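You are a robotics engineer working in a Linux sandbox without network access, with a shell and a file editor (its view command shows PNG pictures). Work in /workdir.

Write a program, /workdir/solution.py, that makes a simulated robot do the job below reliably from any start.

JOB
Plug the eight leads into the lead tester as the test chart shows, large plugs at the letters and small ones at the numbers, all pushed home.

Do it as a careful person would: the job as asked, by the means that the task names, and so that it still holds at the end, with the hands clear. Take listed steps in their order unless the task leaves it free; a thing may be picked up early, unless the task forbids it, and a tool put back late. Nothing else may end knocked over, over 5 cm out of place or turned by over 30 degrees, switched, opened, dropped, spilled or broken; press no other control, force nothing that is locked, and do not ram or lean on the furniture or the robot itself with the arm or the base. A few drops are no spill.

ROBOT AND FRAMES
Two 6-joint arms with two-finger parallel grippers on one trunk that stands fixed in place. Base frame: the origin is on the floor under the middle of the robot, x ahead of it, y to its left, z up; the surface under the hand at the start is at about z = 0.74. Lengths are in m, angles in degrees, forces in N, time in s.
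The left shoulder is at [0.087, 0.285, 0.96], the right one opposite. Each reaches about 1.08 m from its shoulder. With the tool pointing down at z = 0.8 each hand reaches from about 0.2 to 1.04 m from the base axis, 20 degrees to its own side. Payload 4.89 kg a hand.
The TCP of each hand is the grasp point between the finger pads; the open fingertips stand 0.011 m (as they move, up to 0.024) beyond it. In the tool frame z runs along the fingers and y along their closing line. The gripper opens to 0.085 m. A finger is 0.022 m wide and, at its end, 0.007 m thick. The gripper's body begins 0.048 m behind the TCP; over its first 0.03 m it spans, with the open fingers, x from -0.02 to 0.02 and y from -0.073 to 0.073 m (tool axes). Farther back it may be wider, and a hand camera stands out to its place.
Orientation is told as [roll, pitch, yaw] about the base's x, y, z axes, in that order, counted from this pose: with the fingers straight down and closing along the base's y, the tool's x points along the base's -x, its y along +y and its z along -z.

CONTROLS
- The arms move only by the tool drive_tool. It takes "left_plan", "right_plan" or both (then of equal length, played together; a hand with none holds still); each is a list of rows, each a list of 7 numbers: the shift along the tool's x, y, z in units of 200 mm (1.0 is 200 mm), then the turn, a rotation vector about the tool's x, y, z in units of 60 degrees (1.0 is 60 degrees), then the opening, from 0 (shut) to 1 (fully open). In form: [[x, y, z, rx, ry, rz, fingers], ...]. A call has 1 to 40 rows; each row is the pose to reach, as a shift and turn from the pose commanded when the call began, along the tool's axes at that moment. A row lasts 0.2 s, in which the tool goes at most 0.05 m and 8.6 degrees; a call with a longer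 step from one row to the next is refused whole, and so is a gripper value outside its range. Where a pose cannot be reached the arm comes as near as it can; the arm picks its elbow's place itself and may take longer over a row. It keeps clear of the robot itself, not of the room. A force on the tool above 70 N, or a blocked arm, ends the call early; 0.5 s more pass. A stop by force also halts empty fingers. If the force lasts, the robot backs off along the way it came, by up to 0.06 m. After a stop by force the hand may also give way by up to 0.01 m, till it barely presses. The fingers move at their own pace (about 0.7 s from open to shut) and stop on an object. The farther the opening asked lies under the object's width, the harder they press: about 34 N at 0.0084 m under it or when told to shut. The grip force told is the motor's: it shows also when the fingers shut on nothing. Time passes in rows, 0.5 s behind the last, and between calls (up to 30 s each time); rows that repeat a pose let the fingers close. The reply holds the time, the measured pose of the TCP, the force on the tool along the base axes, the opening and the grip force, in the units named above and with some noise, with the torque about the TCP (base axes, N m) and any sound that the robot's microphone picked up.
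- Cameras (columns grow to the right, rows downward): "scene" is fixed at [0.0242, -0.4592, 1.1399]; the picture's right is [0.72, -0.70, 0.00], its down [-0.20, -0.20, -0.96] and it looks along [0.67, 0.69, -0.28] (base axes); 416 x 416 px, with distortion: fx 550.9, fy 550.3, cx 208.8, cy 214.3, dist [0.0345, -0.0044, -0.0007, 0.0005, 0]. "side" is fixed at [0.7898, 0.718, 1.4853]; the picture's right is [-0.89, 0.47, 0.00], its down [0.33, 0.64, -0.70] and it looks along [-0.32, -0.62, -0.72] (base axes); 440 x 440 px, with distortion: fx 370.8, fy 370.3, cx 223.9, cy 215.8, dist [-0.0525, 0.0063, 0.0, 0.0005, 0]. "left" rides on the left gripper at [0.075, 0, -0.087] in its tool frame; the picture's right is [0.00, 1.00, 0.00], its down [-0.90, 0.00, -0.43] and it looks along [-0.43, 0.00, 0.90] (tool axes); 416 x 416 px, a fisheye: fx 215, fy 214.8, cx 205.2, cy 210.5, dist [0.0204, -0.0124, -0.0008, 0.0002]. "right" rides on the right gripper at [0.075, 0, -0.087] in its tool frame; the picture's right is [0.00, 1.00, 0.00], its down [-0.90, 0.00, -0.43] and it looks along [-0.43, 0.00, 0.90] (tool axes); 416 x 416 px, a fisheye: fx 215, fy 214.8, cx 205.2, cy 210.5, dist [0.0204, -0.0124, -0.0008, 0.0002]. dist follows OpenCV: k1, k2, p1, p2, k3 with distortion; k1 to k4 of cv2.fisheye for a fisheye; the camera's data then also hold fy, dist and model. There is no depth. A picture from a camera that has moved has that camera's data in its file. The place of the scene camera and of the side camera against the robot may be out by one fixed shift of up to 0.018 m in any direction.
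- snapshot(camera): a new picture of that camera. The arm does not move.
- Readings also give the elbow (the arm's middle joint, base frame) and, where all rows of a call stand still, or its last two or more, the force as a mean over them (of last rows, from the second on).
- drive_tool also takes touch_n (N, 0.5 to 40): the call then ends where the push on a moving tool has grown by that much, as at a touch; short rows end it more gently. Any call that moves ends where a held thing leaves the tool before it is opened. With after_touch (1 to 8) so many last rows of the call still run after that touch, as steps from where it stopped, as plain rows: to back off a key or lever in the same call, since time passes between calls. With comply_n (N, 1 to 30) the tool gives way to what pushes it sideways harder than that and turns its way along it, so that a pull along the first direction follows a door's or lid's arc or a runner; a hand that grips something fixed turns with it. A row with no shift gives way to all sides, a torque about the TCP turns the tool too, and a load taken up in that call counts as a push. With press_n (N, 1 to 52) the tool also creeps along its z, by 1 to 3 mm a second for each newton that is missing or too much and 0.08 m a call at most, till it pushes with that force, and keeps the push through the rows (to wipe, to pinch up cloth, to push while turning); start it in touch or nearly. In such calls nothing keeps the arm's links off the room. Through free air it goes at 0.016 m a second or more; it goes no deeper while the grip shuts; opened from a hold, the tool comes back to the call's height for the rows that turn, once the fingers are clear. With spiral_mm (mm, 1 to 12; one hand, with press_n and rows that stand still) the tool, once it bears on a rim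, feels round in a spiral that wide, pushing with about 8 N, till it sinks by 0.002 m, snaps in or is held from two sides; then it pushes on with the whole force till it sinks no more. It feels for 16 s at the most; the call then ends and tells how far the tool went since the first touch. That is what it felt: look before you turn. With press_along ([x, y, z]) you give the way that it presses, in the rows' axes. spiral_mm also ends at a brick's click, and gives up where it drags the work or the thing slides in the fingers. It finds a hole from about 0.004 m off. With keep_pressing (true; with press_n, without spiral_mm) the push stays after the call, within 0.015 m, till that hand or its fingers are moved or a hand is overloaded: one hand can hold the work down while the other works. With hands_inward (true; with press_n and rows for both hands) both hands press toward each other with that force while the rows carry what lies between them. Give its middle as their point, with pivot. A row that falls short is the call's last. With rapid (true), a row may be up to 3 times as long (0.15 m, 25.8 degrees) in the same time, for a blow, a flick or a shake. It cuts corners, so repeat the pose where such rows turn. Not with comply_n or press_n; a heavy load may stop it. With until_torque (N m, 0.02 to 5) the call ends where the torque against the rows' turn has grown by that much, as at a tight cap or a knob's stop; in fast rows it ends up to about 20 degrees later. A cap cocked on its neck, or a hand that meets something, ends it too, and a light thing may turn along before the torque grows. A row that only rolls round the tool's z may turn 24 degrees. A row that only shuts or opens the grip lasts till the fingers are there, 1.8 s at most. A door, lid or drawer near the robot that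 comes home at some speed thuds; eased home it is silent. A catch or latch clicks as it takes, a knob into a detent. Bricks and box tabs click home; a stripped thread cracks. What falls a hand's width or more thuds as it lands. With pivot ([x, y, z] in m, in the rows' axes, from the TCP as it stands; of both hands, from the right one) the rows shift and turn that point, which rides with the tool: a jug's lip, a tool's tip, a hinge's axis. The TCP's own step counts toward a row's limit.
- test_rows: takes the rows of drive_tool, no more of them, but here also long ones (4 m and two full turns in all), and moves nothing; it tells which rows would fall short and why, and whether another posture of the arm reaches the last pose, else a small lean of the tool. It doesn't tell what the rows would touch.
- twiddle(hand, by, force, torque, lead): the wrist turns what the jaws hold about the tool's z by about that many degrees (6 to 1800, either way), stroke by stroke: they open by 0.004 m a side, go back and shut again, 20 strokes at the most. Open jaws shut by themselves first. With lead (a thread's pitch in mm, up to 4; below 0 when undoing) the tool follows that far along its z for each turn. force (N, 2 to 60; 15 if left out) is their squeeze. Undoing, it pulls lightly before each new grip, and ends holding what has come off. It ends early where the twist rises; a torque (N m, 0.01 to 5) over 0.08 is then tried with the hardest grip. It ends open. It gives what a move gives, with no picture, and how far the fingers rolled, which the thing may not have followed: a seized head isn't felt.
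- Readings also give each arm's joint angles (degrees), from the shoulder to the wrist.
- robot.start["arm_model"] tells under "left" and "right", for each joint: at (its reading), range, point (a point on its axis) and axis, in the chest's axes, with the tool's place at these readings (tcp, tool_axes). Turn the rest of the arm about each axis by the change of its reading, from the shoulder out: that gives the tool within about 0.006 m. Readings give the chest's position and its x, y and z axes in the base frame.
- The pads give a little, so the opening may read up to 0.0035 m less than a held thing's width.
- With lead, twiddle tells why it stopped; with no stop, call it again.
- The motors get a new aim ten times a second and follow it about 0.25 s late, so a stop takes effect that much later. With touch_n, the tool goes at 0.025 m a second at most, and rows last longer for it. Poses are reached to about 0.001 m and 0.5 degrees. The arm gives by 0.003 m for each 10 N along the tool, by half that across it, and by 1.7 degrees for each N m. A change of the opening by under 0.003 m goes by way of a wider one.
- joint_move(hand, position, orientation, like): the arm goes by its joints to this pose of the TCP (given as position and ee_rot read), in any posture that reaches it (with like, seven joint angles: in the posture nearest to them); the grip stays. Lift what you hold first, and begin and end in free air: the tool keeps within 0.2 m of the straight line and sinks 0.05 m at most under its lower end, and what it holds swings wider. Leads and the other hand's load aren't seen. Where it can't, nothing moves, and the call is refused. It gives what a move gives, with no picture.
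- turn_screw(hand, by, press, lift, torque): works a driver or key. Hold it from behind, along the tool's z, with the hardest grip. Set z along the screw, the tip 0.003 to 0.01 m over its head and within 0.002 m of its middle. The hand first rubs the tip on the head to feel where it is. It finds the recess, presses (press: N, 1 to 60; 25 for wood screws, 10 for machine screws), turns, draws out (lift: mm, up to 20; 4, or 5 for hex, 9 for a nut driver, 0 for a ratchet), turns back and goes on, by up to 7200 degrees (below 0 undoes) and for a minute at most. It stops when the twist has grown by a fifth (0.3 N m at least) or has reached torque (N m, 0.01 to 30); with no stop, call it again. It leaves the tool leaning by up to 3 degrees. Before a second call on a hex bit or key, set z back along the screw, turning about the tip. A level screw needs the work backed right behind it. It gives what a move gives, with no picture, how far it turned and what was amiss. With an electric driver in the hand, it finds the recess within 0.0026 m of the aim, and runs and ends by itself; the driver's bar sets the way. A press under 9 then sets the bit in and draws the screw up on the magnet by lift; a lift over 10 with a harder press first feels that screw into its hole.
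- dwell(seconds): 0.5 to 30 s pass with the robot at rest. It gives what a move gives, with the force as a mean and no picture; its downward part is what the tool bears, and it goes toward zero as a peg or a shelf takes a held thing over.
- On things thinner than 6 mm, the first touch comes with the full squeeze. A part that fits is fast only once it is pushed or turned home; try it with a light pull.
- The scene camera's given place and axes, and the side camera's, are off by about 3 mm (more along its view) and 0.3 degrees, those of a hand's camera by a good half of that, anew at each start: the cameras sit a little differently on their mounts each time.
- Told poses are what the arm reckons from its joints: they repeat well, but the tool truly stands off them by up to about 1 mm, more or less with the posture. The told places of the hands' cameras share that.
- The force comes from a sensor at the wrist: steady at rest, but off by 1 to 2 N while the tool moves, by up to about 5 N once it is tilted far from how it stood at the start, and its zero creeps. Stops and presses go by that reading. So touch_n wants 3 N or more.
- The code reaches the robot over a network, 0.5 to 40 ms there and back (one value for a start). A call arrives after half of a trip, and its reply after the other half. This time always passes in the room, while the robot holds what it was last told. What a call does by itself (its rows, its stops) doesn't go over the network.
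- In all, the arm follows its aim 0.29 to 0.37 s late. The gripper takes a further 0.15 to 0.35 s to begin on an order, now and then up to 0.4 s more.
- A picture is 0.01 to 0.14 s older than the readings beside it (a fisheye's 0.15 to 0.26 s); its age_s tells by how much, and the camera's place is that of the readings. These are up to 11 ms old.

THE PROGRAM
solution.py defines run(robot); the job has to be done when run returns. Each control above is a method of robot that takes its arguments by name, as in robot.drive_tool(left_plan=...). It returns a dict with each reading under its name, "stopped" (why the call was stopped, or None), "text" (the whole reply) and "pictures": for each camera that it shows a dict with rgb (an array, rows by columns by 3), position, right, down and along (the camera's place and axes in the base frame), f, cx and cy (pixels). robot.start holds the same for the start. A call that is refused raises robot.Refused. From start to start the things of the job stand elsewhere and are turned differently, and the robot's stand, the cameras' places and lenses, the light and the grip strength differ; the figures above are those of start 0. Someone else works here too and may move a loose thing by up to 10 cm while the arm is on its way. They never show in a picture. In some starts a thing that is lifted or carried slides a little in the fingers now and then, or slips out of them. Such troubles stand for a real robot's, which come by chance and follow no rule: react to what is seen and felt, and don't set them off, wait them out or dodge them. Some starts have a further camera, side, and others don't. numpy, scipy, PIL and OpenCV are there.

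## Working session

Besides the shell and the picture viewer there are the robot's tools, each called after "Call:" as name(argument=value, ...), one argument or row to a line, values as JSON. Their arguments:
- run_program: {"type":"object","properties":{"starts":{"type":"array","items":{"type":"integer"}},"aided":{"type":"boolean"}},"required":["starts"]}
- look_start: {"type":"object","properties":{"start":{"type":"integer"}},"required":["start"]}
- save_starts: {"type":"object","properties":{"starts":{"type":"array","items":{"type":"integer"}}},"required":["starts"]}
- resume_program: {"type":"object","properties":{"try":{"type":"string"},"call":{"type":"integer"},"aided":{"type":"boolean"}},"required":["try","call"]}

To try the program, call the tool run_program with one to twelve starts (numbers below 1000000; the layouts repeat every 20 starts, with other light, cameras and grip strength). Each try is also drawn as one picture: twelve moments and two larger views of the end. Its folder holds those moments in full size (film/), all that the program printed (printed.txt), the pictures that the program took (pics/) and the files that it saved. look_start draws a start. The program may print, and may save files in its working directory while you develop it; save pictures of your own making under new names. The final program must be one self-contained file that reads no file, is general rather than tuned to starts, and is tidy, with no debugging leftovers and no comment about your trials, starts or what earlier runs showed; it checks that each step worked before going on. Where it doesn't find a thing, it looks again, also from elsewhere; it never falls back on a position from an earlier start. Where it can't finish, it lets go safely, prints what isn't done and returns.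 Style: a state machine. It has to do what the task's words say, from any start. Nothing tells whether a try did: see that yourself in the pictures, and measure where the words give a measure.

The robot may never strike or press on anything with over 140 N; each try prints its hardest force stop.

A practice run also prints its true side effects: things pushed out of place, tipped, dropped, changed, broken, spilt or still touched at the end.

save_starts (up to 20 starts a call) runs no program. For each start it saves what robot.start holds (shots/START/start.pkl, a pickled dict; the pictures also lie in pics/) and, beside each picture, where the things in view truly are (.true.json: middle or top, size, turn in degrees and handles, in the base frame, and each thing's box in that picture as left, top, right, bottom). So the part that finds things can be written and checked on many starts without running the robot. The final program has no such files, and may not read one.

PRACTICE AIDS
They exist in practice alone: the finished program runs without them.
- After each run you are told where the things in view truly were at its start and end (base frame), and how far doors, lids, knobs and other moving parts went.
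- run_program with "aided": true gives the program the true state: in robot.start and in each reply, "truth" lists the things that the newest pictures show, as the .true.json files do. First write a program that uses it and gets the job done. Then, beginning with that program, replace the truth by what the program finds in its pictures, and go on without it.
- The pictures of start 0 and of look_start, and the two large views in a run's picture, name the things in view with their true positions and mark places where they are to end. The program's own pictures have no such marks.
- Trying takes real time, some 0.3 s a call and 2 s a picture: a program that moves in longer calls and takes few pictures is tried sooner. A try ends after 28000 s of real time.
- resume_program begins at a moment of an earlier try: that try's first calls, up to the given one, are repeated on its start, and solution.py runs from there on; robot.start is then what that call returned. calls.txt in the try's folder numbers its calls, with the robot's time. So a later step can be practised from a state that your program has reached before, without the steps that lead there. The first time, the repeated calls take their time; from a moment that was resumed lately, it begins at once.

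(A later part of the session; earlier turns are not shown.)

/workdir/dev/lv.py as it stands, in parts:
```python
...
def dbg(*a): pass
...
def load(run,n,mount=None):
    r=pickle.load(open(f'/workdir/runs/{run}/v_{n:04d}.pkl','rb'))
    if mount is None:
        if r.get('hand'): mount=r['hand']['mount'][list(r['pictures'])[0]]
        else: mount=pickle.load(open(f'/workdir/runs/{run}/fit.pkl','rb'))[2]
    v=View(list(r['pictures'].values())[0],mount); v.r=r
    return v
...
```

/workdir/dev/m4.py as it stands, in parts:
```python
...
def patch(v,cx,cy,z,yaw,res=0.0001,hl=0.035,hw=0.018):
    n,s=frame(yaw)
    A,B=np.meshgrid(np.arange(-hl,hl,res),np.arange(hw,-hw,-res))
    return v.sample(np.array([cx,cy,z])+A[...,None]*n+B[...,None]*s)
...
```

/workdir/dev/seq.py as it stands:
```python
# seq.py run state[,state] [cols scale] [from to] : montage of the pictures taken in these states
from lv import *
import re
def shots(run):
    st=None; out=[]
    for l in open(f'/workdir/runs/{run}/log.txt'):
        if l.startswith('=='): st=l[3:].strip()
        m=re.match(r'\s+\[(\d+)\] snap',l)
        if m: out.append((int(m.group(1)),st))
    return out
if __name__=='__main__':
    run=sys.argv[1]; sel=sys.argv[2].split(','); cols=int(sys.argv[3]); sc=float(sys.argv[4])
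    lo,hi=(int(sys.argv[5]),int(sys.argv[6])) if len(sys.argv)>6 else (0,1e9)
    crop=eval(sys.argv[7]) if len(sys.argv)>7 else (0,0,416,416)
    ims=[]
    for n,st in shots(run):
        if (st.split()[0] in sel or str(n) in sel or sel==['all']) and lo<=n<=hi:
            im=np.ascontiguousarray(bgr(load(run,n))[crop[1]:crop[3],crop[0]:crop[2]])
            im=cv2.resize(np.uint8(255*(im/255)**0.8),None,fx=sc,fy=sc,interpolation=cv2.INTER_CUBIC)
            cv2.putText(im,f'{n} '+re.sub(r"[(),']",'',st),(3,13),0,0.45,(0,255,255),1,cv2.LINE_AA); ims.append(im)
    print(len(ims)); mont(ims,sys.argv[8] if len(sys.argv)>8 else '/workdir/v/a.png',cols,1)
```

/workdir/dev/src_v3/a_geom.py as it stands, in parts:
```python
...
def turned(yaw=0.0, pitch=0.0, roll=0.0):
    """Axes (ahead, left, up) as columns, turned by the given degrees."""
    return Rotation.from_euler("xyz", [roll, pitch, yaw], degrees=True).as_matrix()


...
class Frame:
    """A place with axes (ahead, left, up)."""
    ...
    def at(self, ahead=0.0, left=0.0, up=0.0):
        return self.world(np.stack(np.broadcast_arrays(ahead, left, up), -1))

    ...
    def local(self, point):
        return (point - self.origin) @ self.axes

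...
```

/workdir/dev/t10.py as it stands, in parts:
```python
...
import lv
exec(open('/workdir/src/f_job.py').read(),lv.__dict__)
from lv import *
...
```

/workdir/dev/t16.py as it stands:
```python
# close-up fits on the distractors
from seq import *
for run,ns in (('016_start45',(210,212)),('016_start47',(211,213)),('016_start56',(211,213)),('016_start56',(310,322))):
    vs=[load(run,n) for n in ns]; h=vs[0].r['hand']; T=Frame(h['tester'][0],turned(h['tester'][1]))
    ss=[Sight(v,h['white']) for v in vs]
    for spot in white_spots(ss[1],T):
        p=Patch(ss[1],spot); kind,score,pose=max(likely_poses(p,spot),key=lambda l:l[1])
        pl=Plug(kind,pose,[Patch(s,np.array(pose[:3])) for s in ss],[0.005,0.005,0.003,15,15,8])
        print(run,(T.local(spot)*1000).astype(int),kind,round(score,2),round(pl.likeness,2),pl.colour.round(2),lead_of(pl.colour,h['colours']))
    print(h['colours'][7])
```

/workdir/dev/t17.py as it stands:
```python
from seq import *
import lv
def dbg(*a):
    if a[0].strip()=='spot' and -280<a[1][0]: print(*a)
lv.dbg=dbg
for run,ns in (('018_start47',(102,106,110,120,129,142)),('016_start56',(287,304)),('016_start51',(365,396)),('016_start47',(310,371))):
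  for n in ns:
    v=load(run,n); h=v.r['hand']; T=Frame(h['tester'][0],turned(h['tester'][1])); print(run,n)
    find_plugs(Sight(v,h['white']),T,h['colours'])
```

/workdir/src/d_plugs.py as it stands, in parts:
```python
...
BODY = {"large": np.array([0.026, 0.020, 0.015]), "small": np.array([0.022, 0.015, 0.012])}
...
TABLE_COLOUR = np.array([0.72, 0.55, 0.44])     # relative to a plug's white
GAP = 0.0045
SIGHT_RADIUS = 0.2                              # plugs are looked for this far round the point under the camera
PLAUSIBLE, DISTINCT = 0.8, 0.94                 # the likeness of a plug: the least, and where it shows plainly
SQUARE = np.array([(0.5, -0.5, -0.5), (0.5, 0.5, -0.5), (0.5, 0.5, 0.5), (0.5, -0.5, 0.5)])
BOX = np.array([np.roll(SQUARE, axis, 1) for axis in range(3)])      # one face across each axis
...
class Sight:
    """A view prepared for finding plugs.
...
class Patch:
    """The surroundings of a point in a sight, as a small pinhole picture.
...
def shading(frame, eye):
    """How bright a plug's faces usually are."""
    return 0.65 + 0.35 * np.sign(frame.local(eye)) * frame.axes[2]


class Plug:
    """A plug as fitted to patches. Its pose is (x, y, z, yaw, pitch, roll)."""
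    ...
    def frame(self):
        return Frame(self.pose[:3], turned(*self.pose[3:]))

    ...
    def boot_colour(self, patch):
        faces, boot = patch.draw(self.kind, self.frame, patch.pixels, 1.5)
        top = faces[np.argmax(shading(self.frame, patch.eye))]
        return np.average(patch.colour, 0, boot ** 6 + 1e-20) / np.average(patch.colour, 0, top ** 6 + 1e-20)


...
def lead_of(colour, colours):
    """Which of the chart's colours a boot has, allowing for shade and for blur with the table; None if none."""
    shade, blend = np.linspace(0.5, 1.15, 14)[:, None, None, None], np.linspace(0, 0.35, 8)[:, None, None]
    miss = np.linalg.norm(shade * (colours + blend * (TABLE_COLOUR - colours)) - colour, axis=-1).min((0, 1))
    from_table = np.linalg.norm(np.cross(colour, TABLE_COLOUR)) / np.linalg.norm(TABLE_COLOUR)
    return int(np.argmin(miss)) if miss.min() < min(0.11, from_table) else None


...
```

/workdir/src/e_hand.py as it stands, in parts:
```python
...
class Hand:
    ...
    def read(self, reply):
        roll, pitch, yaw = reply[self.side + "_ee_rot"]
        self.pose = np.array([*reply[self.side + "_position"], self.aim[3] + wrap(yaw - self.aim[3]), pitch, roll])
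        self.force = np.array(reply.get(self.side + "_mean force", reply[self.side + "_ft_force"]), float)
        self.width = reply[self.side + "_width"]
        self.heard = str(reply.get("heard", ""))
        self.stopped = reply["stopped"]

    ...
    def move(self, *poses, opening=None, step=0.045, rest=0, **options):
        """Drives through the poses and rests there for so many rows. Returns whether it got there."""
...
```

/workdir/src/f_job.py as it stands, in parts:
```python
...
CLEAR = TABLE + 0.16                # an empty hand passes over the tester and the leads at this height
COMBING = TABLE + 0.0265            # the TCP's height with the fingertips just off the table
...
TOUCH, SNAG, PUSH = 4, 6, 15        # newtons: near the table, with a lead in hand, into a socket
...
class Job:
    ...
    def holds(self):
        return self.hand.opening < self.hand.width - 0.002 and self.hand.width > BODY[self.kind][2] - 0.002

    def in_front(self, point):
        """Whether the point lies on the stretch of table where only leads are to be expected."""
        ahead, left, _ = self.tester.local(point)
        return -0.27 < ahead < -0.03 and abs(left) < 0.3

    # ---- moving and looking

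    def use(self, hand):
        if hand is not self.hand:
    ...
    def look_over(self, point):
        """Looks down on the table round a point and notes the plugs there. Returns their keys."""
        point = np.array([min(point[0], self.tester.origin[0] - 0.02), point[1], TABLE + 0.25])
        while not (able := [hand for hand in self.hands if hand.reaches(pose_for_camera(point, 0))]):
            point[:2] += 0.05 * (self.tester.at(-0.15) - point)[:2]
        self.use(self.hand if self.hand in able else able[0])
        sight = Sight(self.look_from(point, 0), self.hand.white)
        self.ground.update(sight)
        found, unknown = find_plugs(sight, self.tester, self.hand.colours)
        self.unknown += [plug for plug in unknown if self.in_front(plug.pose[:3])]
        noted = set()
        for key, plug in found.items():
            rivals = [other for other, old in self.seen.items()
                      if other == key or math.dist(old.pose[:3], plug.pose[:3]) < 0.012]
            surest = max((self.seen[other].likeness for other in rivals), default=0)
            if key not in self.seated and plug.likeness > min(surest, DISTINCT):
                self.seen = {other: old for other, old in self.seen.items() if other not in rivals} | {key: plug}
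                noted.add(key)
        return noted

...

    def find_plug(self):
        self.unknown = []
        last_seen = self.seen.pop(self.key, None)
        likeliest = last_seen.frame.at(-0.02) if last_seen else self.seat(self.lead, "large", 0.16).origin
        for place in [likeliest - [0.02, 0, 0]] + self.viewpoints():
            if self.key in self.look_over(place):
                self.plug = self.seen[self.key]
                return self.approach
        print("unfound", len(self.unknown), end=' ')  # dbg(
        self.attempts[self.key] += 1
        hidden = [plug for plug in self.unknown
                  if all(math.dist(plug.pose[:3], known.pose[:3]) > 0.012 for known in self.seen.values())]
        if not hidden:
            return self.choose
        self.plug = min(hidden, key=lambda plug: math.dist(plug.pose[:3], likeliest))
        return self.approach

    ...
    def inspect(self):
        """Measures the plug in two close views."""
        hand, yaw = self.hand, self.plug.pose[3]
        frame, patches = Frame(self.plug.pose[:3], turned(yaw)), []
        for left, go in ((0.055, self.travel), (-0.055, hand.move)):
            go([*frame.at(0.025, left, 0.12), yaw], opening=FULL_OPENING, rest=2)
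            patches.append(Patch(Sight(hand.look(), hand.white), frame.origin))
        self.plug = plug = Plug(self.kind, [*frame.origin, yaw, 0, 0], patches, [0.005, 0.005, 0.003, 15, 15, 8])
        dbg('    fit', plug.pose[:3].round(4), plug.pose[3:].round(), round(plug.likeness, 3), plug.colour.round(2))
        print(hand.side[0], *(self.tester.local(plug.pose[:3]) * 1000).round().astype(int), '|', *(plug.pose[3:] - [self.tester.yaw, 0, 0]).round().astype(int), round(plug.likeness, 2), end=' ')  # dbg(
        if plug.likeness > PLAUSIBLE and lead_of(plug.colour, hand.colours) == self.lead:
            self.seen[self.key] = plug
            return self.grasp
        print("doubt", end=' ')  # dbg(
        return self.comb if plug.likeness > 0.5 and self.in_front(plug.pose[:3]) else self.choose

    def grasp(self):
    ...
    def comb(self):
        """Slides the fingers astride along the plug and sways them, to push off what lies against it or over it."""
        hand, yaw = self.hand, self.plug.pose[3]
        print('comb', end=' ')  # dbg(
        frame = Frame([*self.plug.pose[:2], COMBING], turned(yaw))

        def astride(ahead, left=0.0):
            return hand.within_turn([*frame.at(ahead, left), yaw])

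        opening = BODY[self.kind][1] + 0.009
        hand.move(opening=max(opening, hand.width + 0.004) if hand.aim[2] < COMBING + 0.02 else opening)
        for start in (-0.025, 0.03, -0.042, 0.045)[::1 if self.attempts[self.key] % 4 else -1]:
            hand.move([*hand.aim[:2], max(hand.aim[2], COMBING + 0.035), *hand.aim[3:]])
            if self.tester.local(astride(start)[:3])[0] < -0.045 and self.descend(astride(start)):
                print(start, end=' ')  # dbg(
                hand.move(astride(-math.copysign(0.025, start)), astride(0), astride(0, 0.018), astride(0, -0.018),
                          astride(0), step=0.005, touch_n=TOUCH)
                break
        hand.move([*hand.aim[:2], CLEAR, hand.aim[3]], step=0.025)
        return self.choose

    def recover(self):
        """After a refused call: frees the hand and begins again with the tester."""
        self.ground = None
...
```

View /workdir/v/a.png

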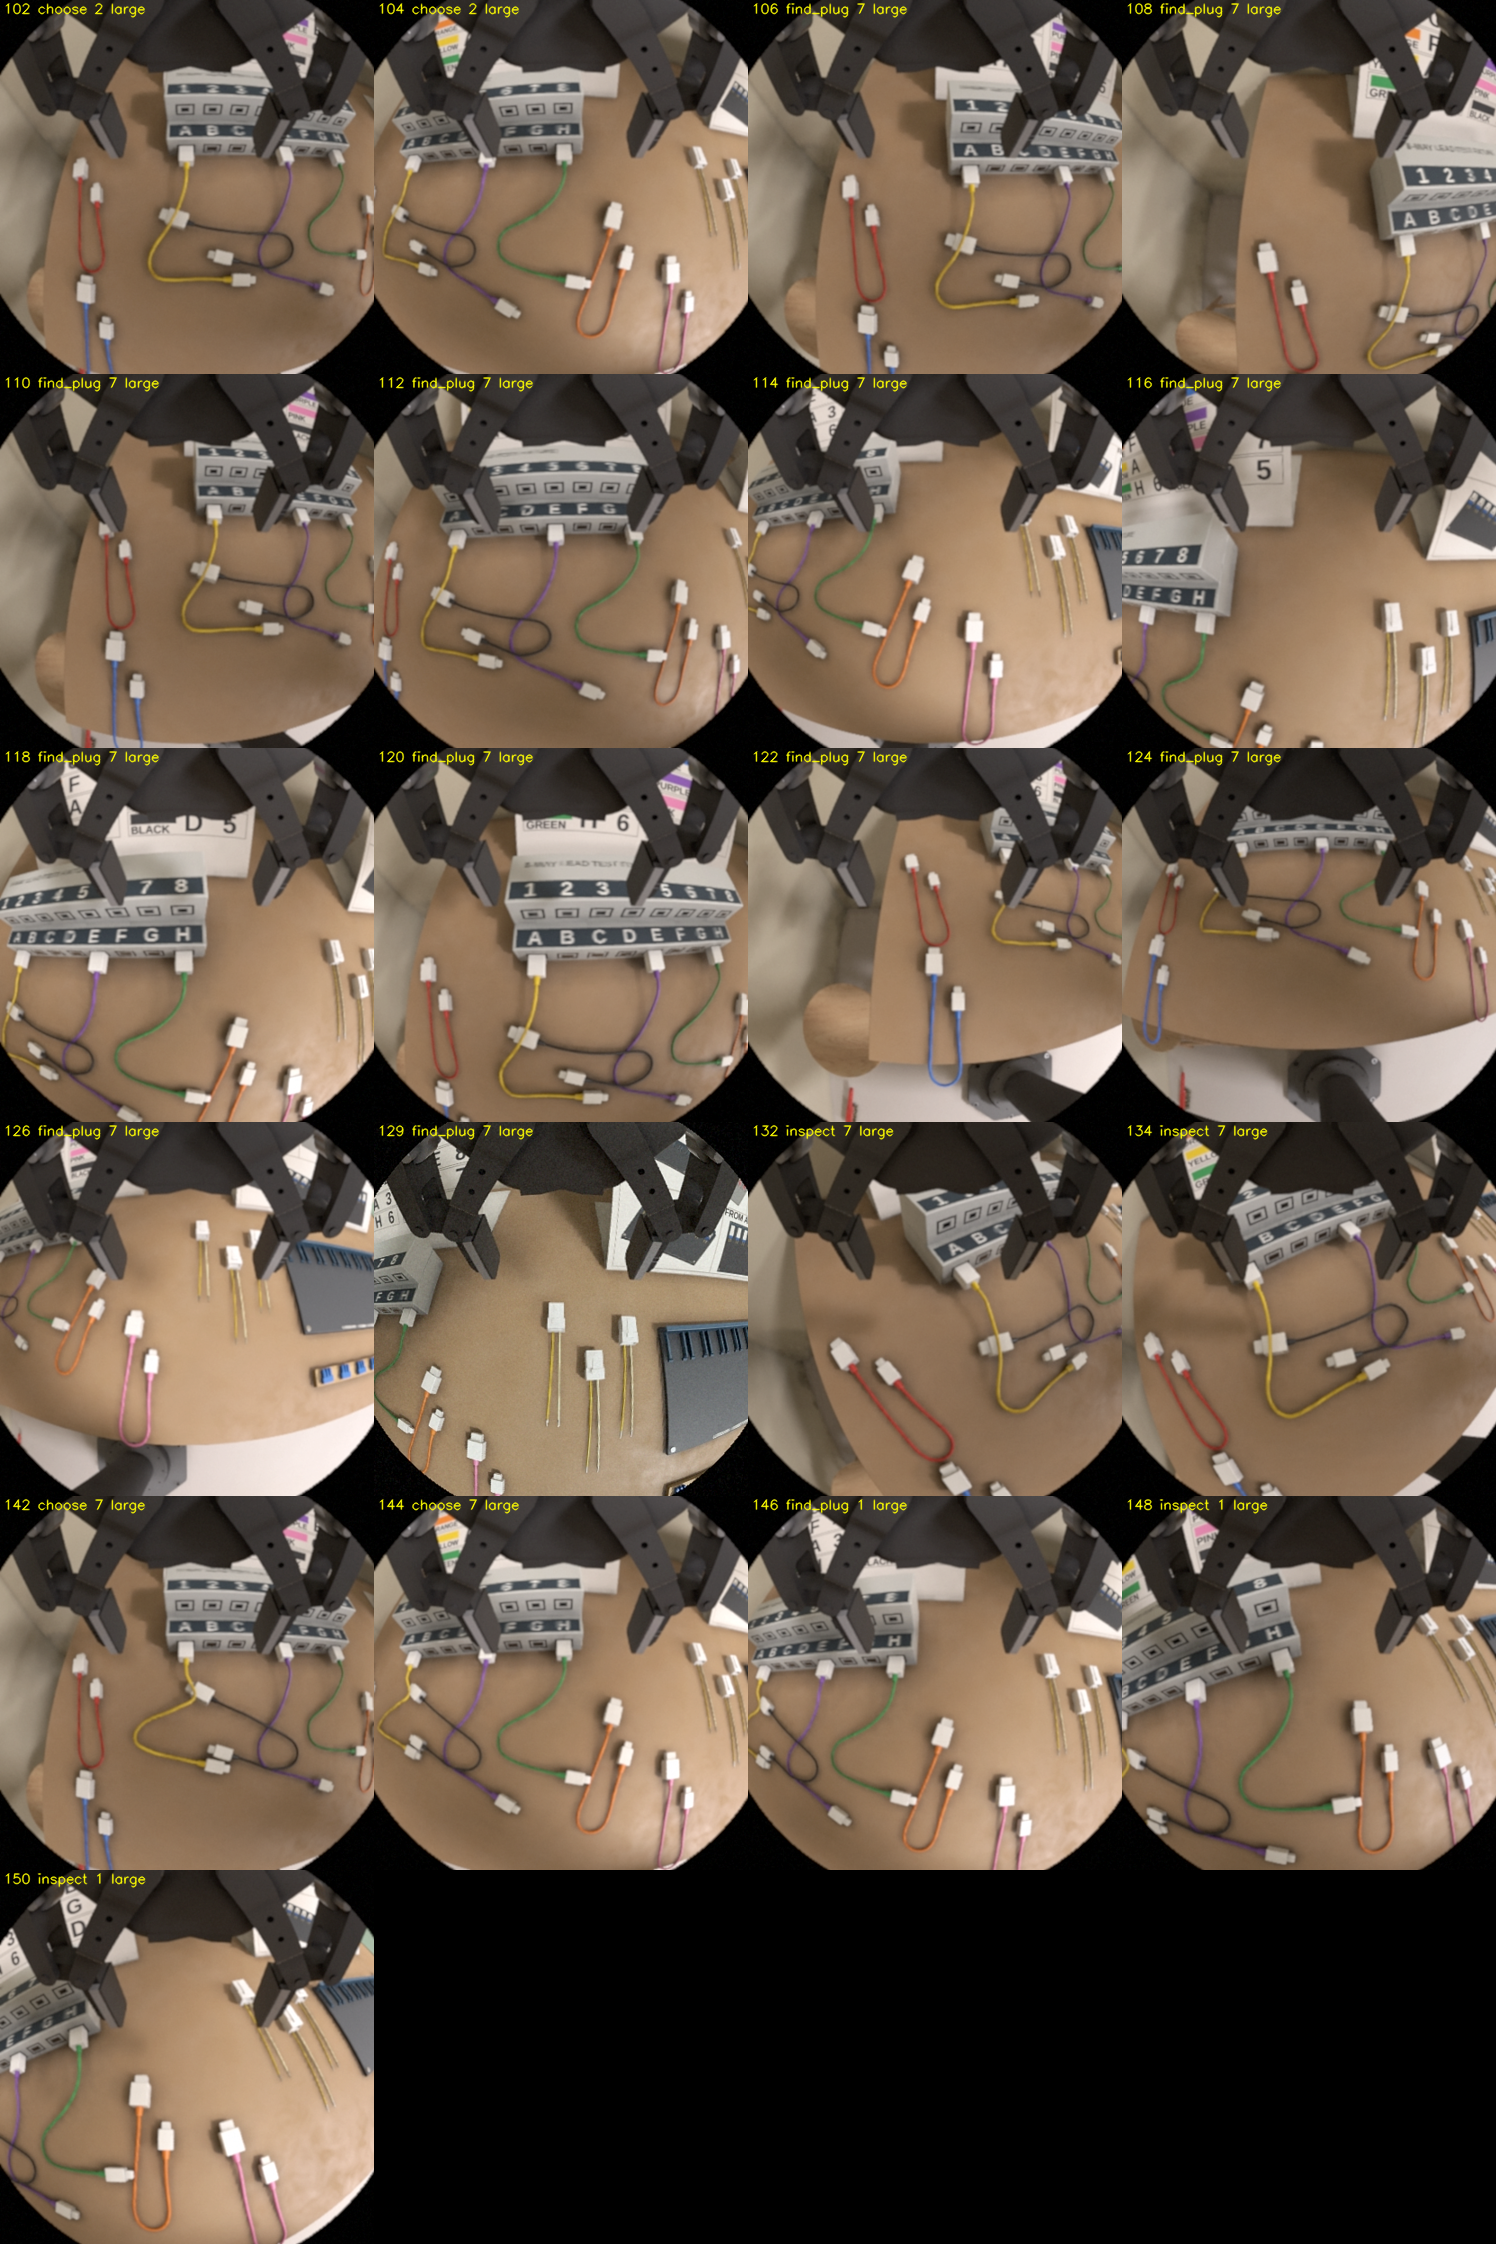

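```bash
cd /workdir && python - <<'E'
import re
p='src/d_plugs.py'; s=open(p).read()
s=s.replace('''GAP = 0.0045
''','''GAP = 0.0045                                    # half the widest gap that a wire across a plug leaves in its white
''')
s=s.replace('''        top = faces[np.argmax(shading(self.frame, patch.eye))]
        return np.average(patch.colour, 0, boot ** 6 + 1e-20) / np.average(patch.colour, 0, top ** 6 + 1e-20)
''','''        top = faces[np.argmax(shading(self.frame, patch.eye))] * patch.clear * patch.whiteness.ravel() ** 0.5
        return np.average(patch.colour, 0, boot ** 6 + 1e-20) / np.average(patch.colour, 0, top ** 6 + 1e-20)
''')
s=s.replace('''    shade, blend = np.linspace(0.5, 1.15, 14)[:, None, None, None], np.linspace(0, 0.35, 8)[:, None, None]
    miss = np.linalg.norm(shade * (colours + blend * (TABLE_COLOUR - colours)) - colour, axis=-1).min((0, 1))
    from_table = np.linalg.norm(np.cross(colour, TABLE_COLOUR)) / np.linalg.norm(TABLE_COLOUR)
    return int(np.argmin(miss)) if miss.min() < min(0.11, from_table) else None
''','''    shade, blend = np.linspace(0.5, 1.15, 14)[:, None, None, None], np.linspace(0, 0.35, 8)[:, None, None]
    rivals = np.array([*colours, TABLE_COLOUR])
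    miss = np.linalg.norm(shade * (rivals + blend * (TABLE_COLOUR - rivals)) - colour, axis=-1).min((0, 1))
    return int(np.argmin(miss)) if miss[:-1].min() < min(0.11, miss[-1]) else None
''')
open(p,'w').write(s)
E
cd dev && python t17.py 2>&1 | tail -42; python t16.py
```

```text
    spot [-63 266] small 0.99 1.0 [0.72 0.3  0.27] 0 12
018_start47 129
    spot [-239 -294] small 0.95 0.98 [0.48 0.3  0.38] 6 -4
    spot [-188 -269] large 0.95 0.98 [0.92 0.58 0.72] 6 -4
    spot [-162 -205] small 0.95 0.98 [0.91 0.55 0.27] 1 -19
    spot [-105 -192] large 0.95 0.99 [0.91 0.55 0.31] 1 -19
    spot [ -64 -418] large 0.86 0.89 [0.56 0.45 0.34] None -180
    spot [ -26 -469] large 0.86 0.87 [0.71 0.6  0.49] None 175
    spot [  -9 -369] large 0.86 0.87 [0.66 0.55 0.43] None -185
018_start47 142
    spot [-253  238] small 0.97 0.99 [0.37 0.5  0.82] 4 -1
    spot [-202  267] large 0.97 0.99 [0.36 0.48 0.79] 4 -1
    spot [-168   97] large 0.76 0.76 [0.48 0.4  0.32] None -31
    spot [-152   89] large 0.77 0.77 [0.55 0.45 0.37] None 145
    spot [-70 108] small 0.9 0.94 [0.26 0.23 0.2 ] 7 53
    spot [-62 266] small 0.99 0.99 [0.72 0.29 0.26] 0 12
016_start56 287
    spot [-210  108] small 0.92 0.98 [0.17 0.15 0.12] 7 -166
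    spot [-190  189] small 0.96 0.98 [0.55 0.19 0.17] 0 163
    spot [-175  272] small 0.96 0.96 [0.91 0.78 0.25] 2 172
    spot [-143  275] small 0.89 0.93 [0.36 0.52 0.88] 4 144
    spot [-136  261] small 0.89 0.93 [0.36 0.52 0.88] 4 144
016_start56 304
    spot [-208  110] small 0.96 0.98 [0.18 0.17 0.15] 7 -166
    spot [-192  191] small 0.97 0.99 [0.72 0.24 0.21] 0 163
    spot [-175  272] small 0.95 0.98 [0.96 0.82 0.28] 2 -181
    spot [-138  261] small 0.87 0.91 [0.35 0.52 0.89] 4 147
016_start51 365
    spot [-209  106] small 0.79 0.88 [0.96 0.96 0.94] None -164
    spot [-197  209] small 0.97 0.99 [0.22 0.37 0.66] 4 -177
    spot [-186  116] small 0.81 0.82 [0.6  0.25 0.22] 0 -144
016_start51 396
    spot [-210  107] small 0.86 0.98 [0.15 0.14 0.13] 7 -166
    spot [-197  198] small 0.93 0.96 [0.29 0.41 0.68] 4 134
    spot [-189   98] small 0.83 0.94 [0.62 0.18 0.14] 0 -135
016_start47 310
    spot [-213  -60] small 0.97 0.99 [0.38 0.26 0.48] 5 -115
    spot [-198   65] small 0.81 0.85 [0.23 0.22 0.21] 7 92
    spot [-184   52] small 0.83 0.88 [0.85 0.71 0.22] 2 -100
016_start47 371
    spot [-191   78] small 0.95 0.98 [0.22 0.2  0.2 ] 7 86
    spot [-179   48] small 0.9 0.94 [0.76 0.63 0.23] 2 -102
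016_start45 [-207 -214    7] small 0.98 0.99 [0.24 0.45 0.25] 3
016_start45 [-228 -511    7] small 0.6 0.44 [0.47 0.39 0.3 ] None
016_start45 [-184 -325    7] small 0.98 0.98 [0.89 0.54 0.69] 6
016_start45 [-132 -294    7] large 0.98 0.97 [0.91 0.52 0.7 ] 6
016_start45 [ -91 -424    7] large 0.86 0.88 [0.7  0.58 0.47] None
016_start45 [ -54 -484    7] large 0.82 0.88 [0.78 0.75 0.7 ] None
016_start45 [ -17 -385    7] large 0.87 0.93 [0.59 0.54 0.5 ] None
[0.25017366 0.25854447 0.27112734]
016_start47 [-369 -385    7] large 0.53 0.0 [0. 0. 0.] None
016_start47 [-362 -429    7] large 0.62 0.0 [0. 0. 0.] None
016_start47 [-358 -347    7] large 0.68 0.31 [1.02 1.02 1.02] None
016_start47 [-355 -329    7] large 0.69 0.5 [1.02 1.03 1.03] None
016_start47 [-349 -209    7] small 0.8 0.78 [0.29 0.28 0.27] 7
016_start47 [-352 -467    7] small 0.62 0.0 [0. 0. 0.] None
016_start47 [-239 -296    7] small 0.97 0.96 [0.89 0.58 0.71] 6
016_start47 [-203 -154    7] small 0.99 0.99 [0.28 0.46 0.27] 3
016_start47 [-186 -269    7] large 0.97 0.95 [0.9  0.55 0.7 ] 6
016_start47 [-134 -188    7] small 0.97 0.99 [0.81 0.46 0.21] 1
016_start47 [ -89 -413    7] small 0.55 0.8 [0.62 0.57 0.52] None
[0.26747936 0.27411404 0.2925326 ]
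016_start56 [-186 -152    7] small 0.71 0.87 [0. 0. 0.] None
016_start56 [ -70 -234    7] small 0.97 0.97 [0.84 0.52 0.66] 6
016_start56 [ -36 -406    7] large 0.83 0.9 [0.68 0.56 0.44] None
016_start56 [ -13 -214    7] large 0.96 0.96 [0.84 0.5  0.65] 6
016_start56 [  19 -350    7] large 0.85 0.88 [0.69 0.57 0.44] None
[0.25137922 0.2615638  0.27730823]
016_start56 [-161 -513    7] small 0.57 0.0 [0. 0. 0.] None
016_start56 [ -46 -399    7] large 0.85 0.87 [0.57 0.5  0.4 ] None
016_start56 [   2 -446    7] large 0.87 0.89 [0.62 0.56 0.46] None
016_start56 [  15 -345    7] large 0.85 0.89 [0.63 0.51 0.39] None
[0.25137922 0.2615638  0.27730823]
```

```bash
cd /workdir && python - <<'E'
p='src/f_job.py'; s=open(p).read()
def rep(a,b):
    global s
    assert s.count(a)==1,(s.count(a),a)
    s=s.replace(a,b)
rep('''    def find_plug(self):
        self.unknown = []
        last_seen = self.seen.pop(self.key, None)
''','''    def find_plug(self):
        """Looks where the plug should be, then everywhere; at last it takes the nearest thing that may be it, half hidden."""
        last_seen = self.seen.pop(self.key, None)
        self.unknown = [last_seen] if last_seen else []
''')
rep('''        hidden = [plug for plug in self.unknown
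                  if all(math.dist(plug.pose[:3], known.pose[:3]) > 0.012 for known in self.seen.values())]
''','''        distinct = [plug.pose[:3] for plug in self.seen.values() if plug.likeness > DISTINCT]
        hidden = [plug for plug in self.unknown + list(self.seen.values())
                  if all(math.dist(plug.pose[:3], place) > 0.012 for place in distinct)]
''')
rep('''        self.plug = plug = Plug(self.kind, [*frame.origin, yaw, 0, 0], patches, [0.005, 0.005, 0.003, 15, 15, 8])
''','''        plug = Plug(self.kind, [*frame.origin, yaw, 0, 0], patches, [0.005, 0.005, 0.003, 15, 15, 8])
''')
rep('''        if plug.likeness > PLAUSIBLE and lead_of(plug.colour, hand.colours) == self.lead:
            self.seen[self.key] = plug
            return self.grasp
        print("doubt", end=' ')  # dbg(
        return self.comb if plug.likeness > 0.5 and self.in_front(plug.pose[:3]) else self.choose
''','''        if plug.likeness > PLAUSIBLE:
            self.plug = plug
        if self.is_plug(plug) and lead_of(plug.colour, hand.colours) == self.lead:
            self.seen[self.key] = plug
            return self.grasp
        print("doubt", end=' ')  # dbg(
        return self.comb if plug.likeness > 0.5 and self.in_front(self.plug.pose[:3]) else self.choose
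''')
rep('''        return -0.27 < ahead < -0.03 and abs(left) < 0.3
''','''        return -0.27 < ahead < -0.03 and abs(left) < 0.3

    def is_plug(self, plug):
        return plug.likeness > (PLAUSIBLE if self.in_front(plug.pose[:3]) else CONVINCING)
''')
rep('''            if key not in self.seated and plug.likeness > min(surest, DISTINCT):
''','''            if key not in self.seated and self.is_plug(plug) and plug.likeness > min(surest, DISTINCT):
''')
rep('''        """Slides the fingers astride along the plug and sways them, to push off what lies against it or over it."""
        hand, yaw = self.hand, self.plug.pose[3]
''','''        """Frees a plug from what lies against it or over it.

        The fingers slide astride along it, sway, and then draw it out the way they came.
        """
        hand, yaw, width = self.hand, self.plug.pose[3], BODY[self.kind][1]
''')
rep('''        opening = BODY[self.kind][1] + 0.009
        hand.move(opening=max(opening, hand.width + 0.004) if hand.aim[2] < COMBING + 0.02 else opening)
''','''        hand.move(opening=max(width + 0.009, hand.width + 0.004 if hand.aim[2] < COMBING + 0.02 else 0))
''')
rep('''                hand.move(astride(-math.copysign(0.025, start)), astride(0), astride(0, 0.018), astride(0, -0.018),
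                          astride(0), step=0.005, touch_n=TOUCH)
                break
        hand.move([*hand.aim[:2], CLEAR, hand.aim[3]], step=0.025)
        return self.choose
''','''                hand.move(astride(-math.copysign(0.025, start)), astride(0), astride(0, 0.018), astride(0, -0.018),
                          astride(0), step=0.005, touch_n=TOUCH)
                hand.move(opening=width - 0.003)
                if self.holds():
                    hand.move(astride(math.copysign(0.04, start)), step=0.005, touch_n=TOUCH)
                break
        return self.let_go
''')
open(p,'w').write(s)
p='src/d_plugs.py'; s=open(p).read()
rep('''PLAUSIBLE, DISTINCT = 0.8, 0.94                 # the likeness of a plug: the least, and where it shows plainly
''','''PLAUSIBLE = 0.8                                 # a plug's likeness: the least,
CONVINCING = 0.91                               # the least where other things may lie too,
DISTINCT = 0.94                                 # and where it shows plainly
''')
open(p,'w').write(s)
E
./build.sh; cd dev; cat > t18.py <<'E'
# close-up fit on the black large plug under the yellow wire
from seq import *
vs=[load('018_start47',n) for n in (132,134)]; h=vs[0].r['hand']; T=Frame(h['tester'][0],turned(h['tester'][1]))
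ss=[Sight(v,h['white']) for v in vs]
p0=T.at(-0.103,0.14,0.0075)
for kind in BODY:
  pl=Plug(kind,[*p0,T.yaw+70,0,0],[Patch(s,p0) for s in ss],[0.005,0.005,0.003,15,15,8])
  print(kind,(T.local(pl.pose[:3])*1000).round(),pl.pose[3:].round(),round(pl.likeness,2),pl.colour.round(2),lead_of(pl.colour,h['colours']))
E
python t18.py
```

```text
1216 solution.py
large [-102.  146.    8.] [73. -9. -3.] 0.95 [0.32 0.3  0.29] 7
small [-103.  146.   14.] [73. -9. 30.] 0.78 [0.34 0.31 0.3 ] 7
```

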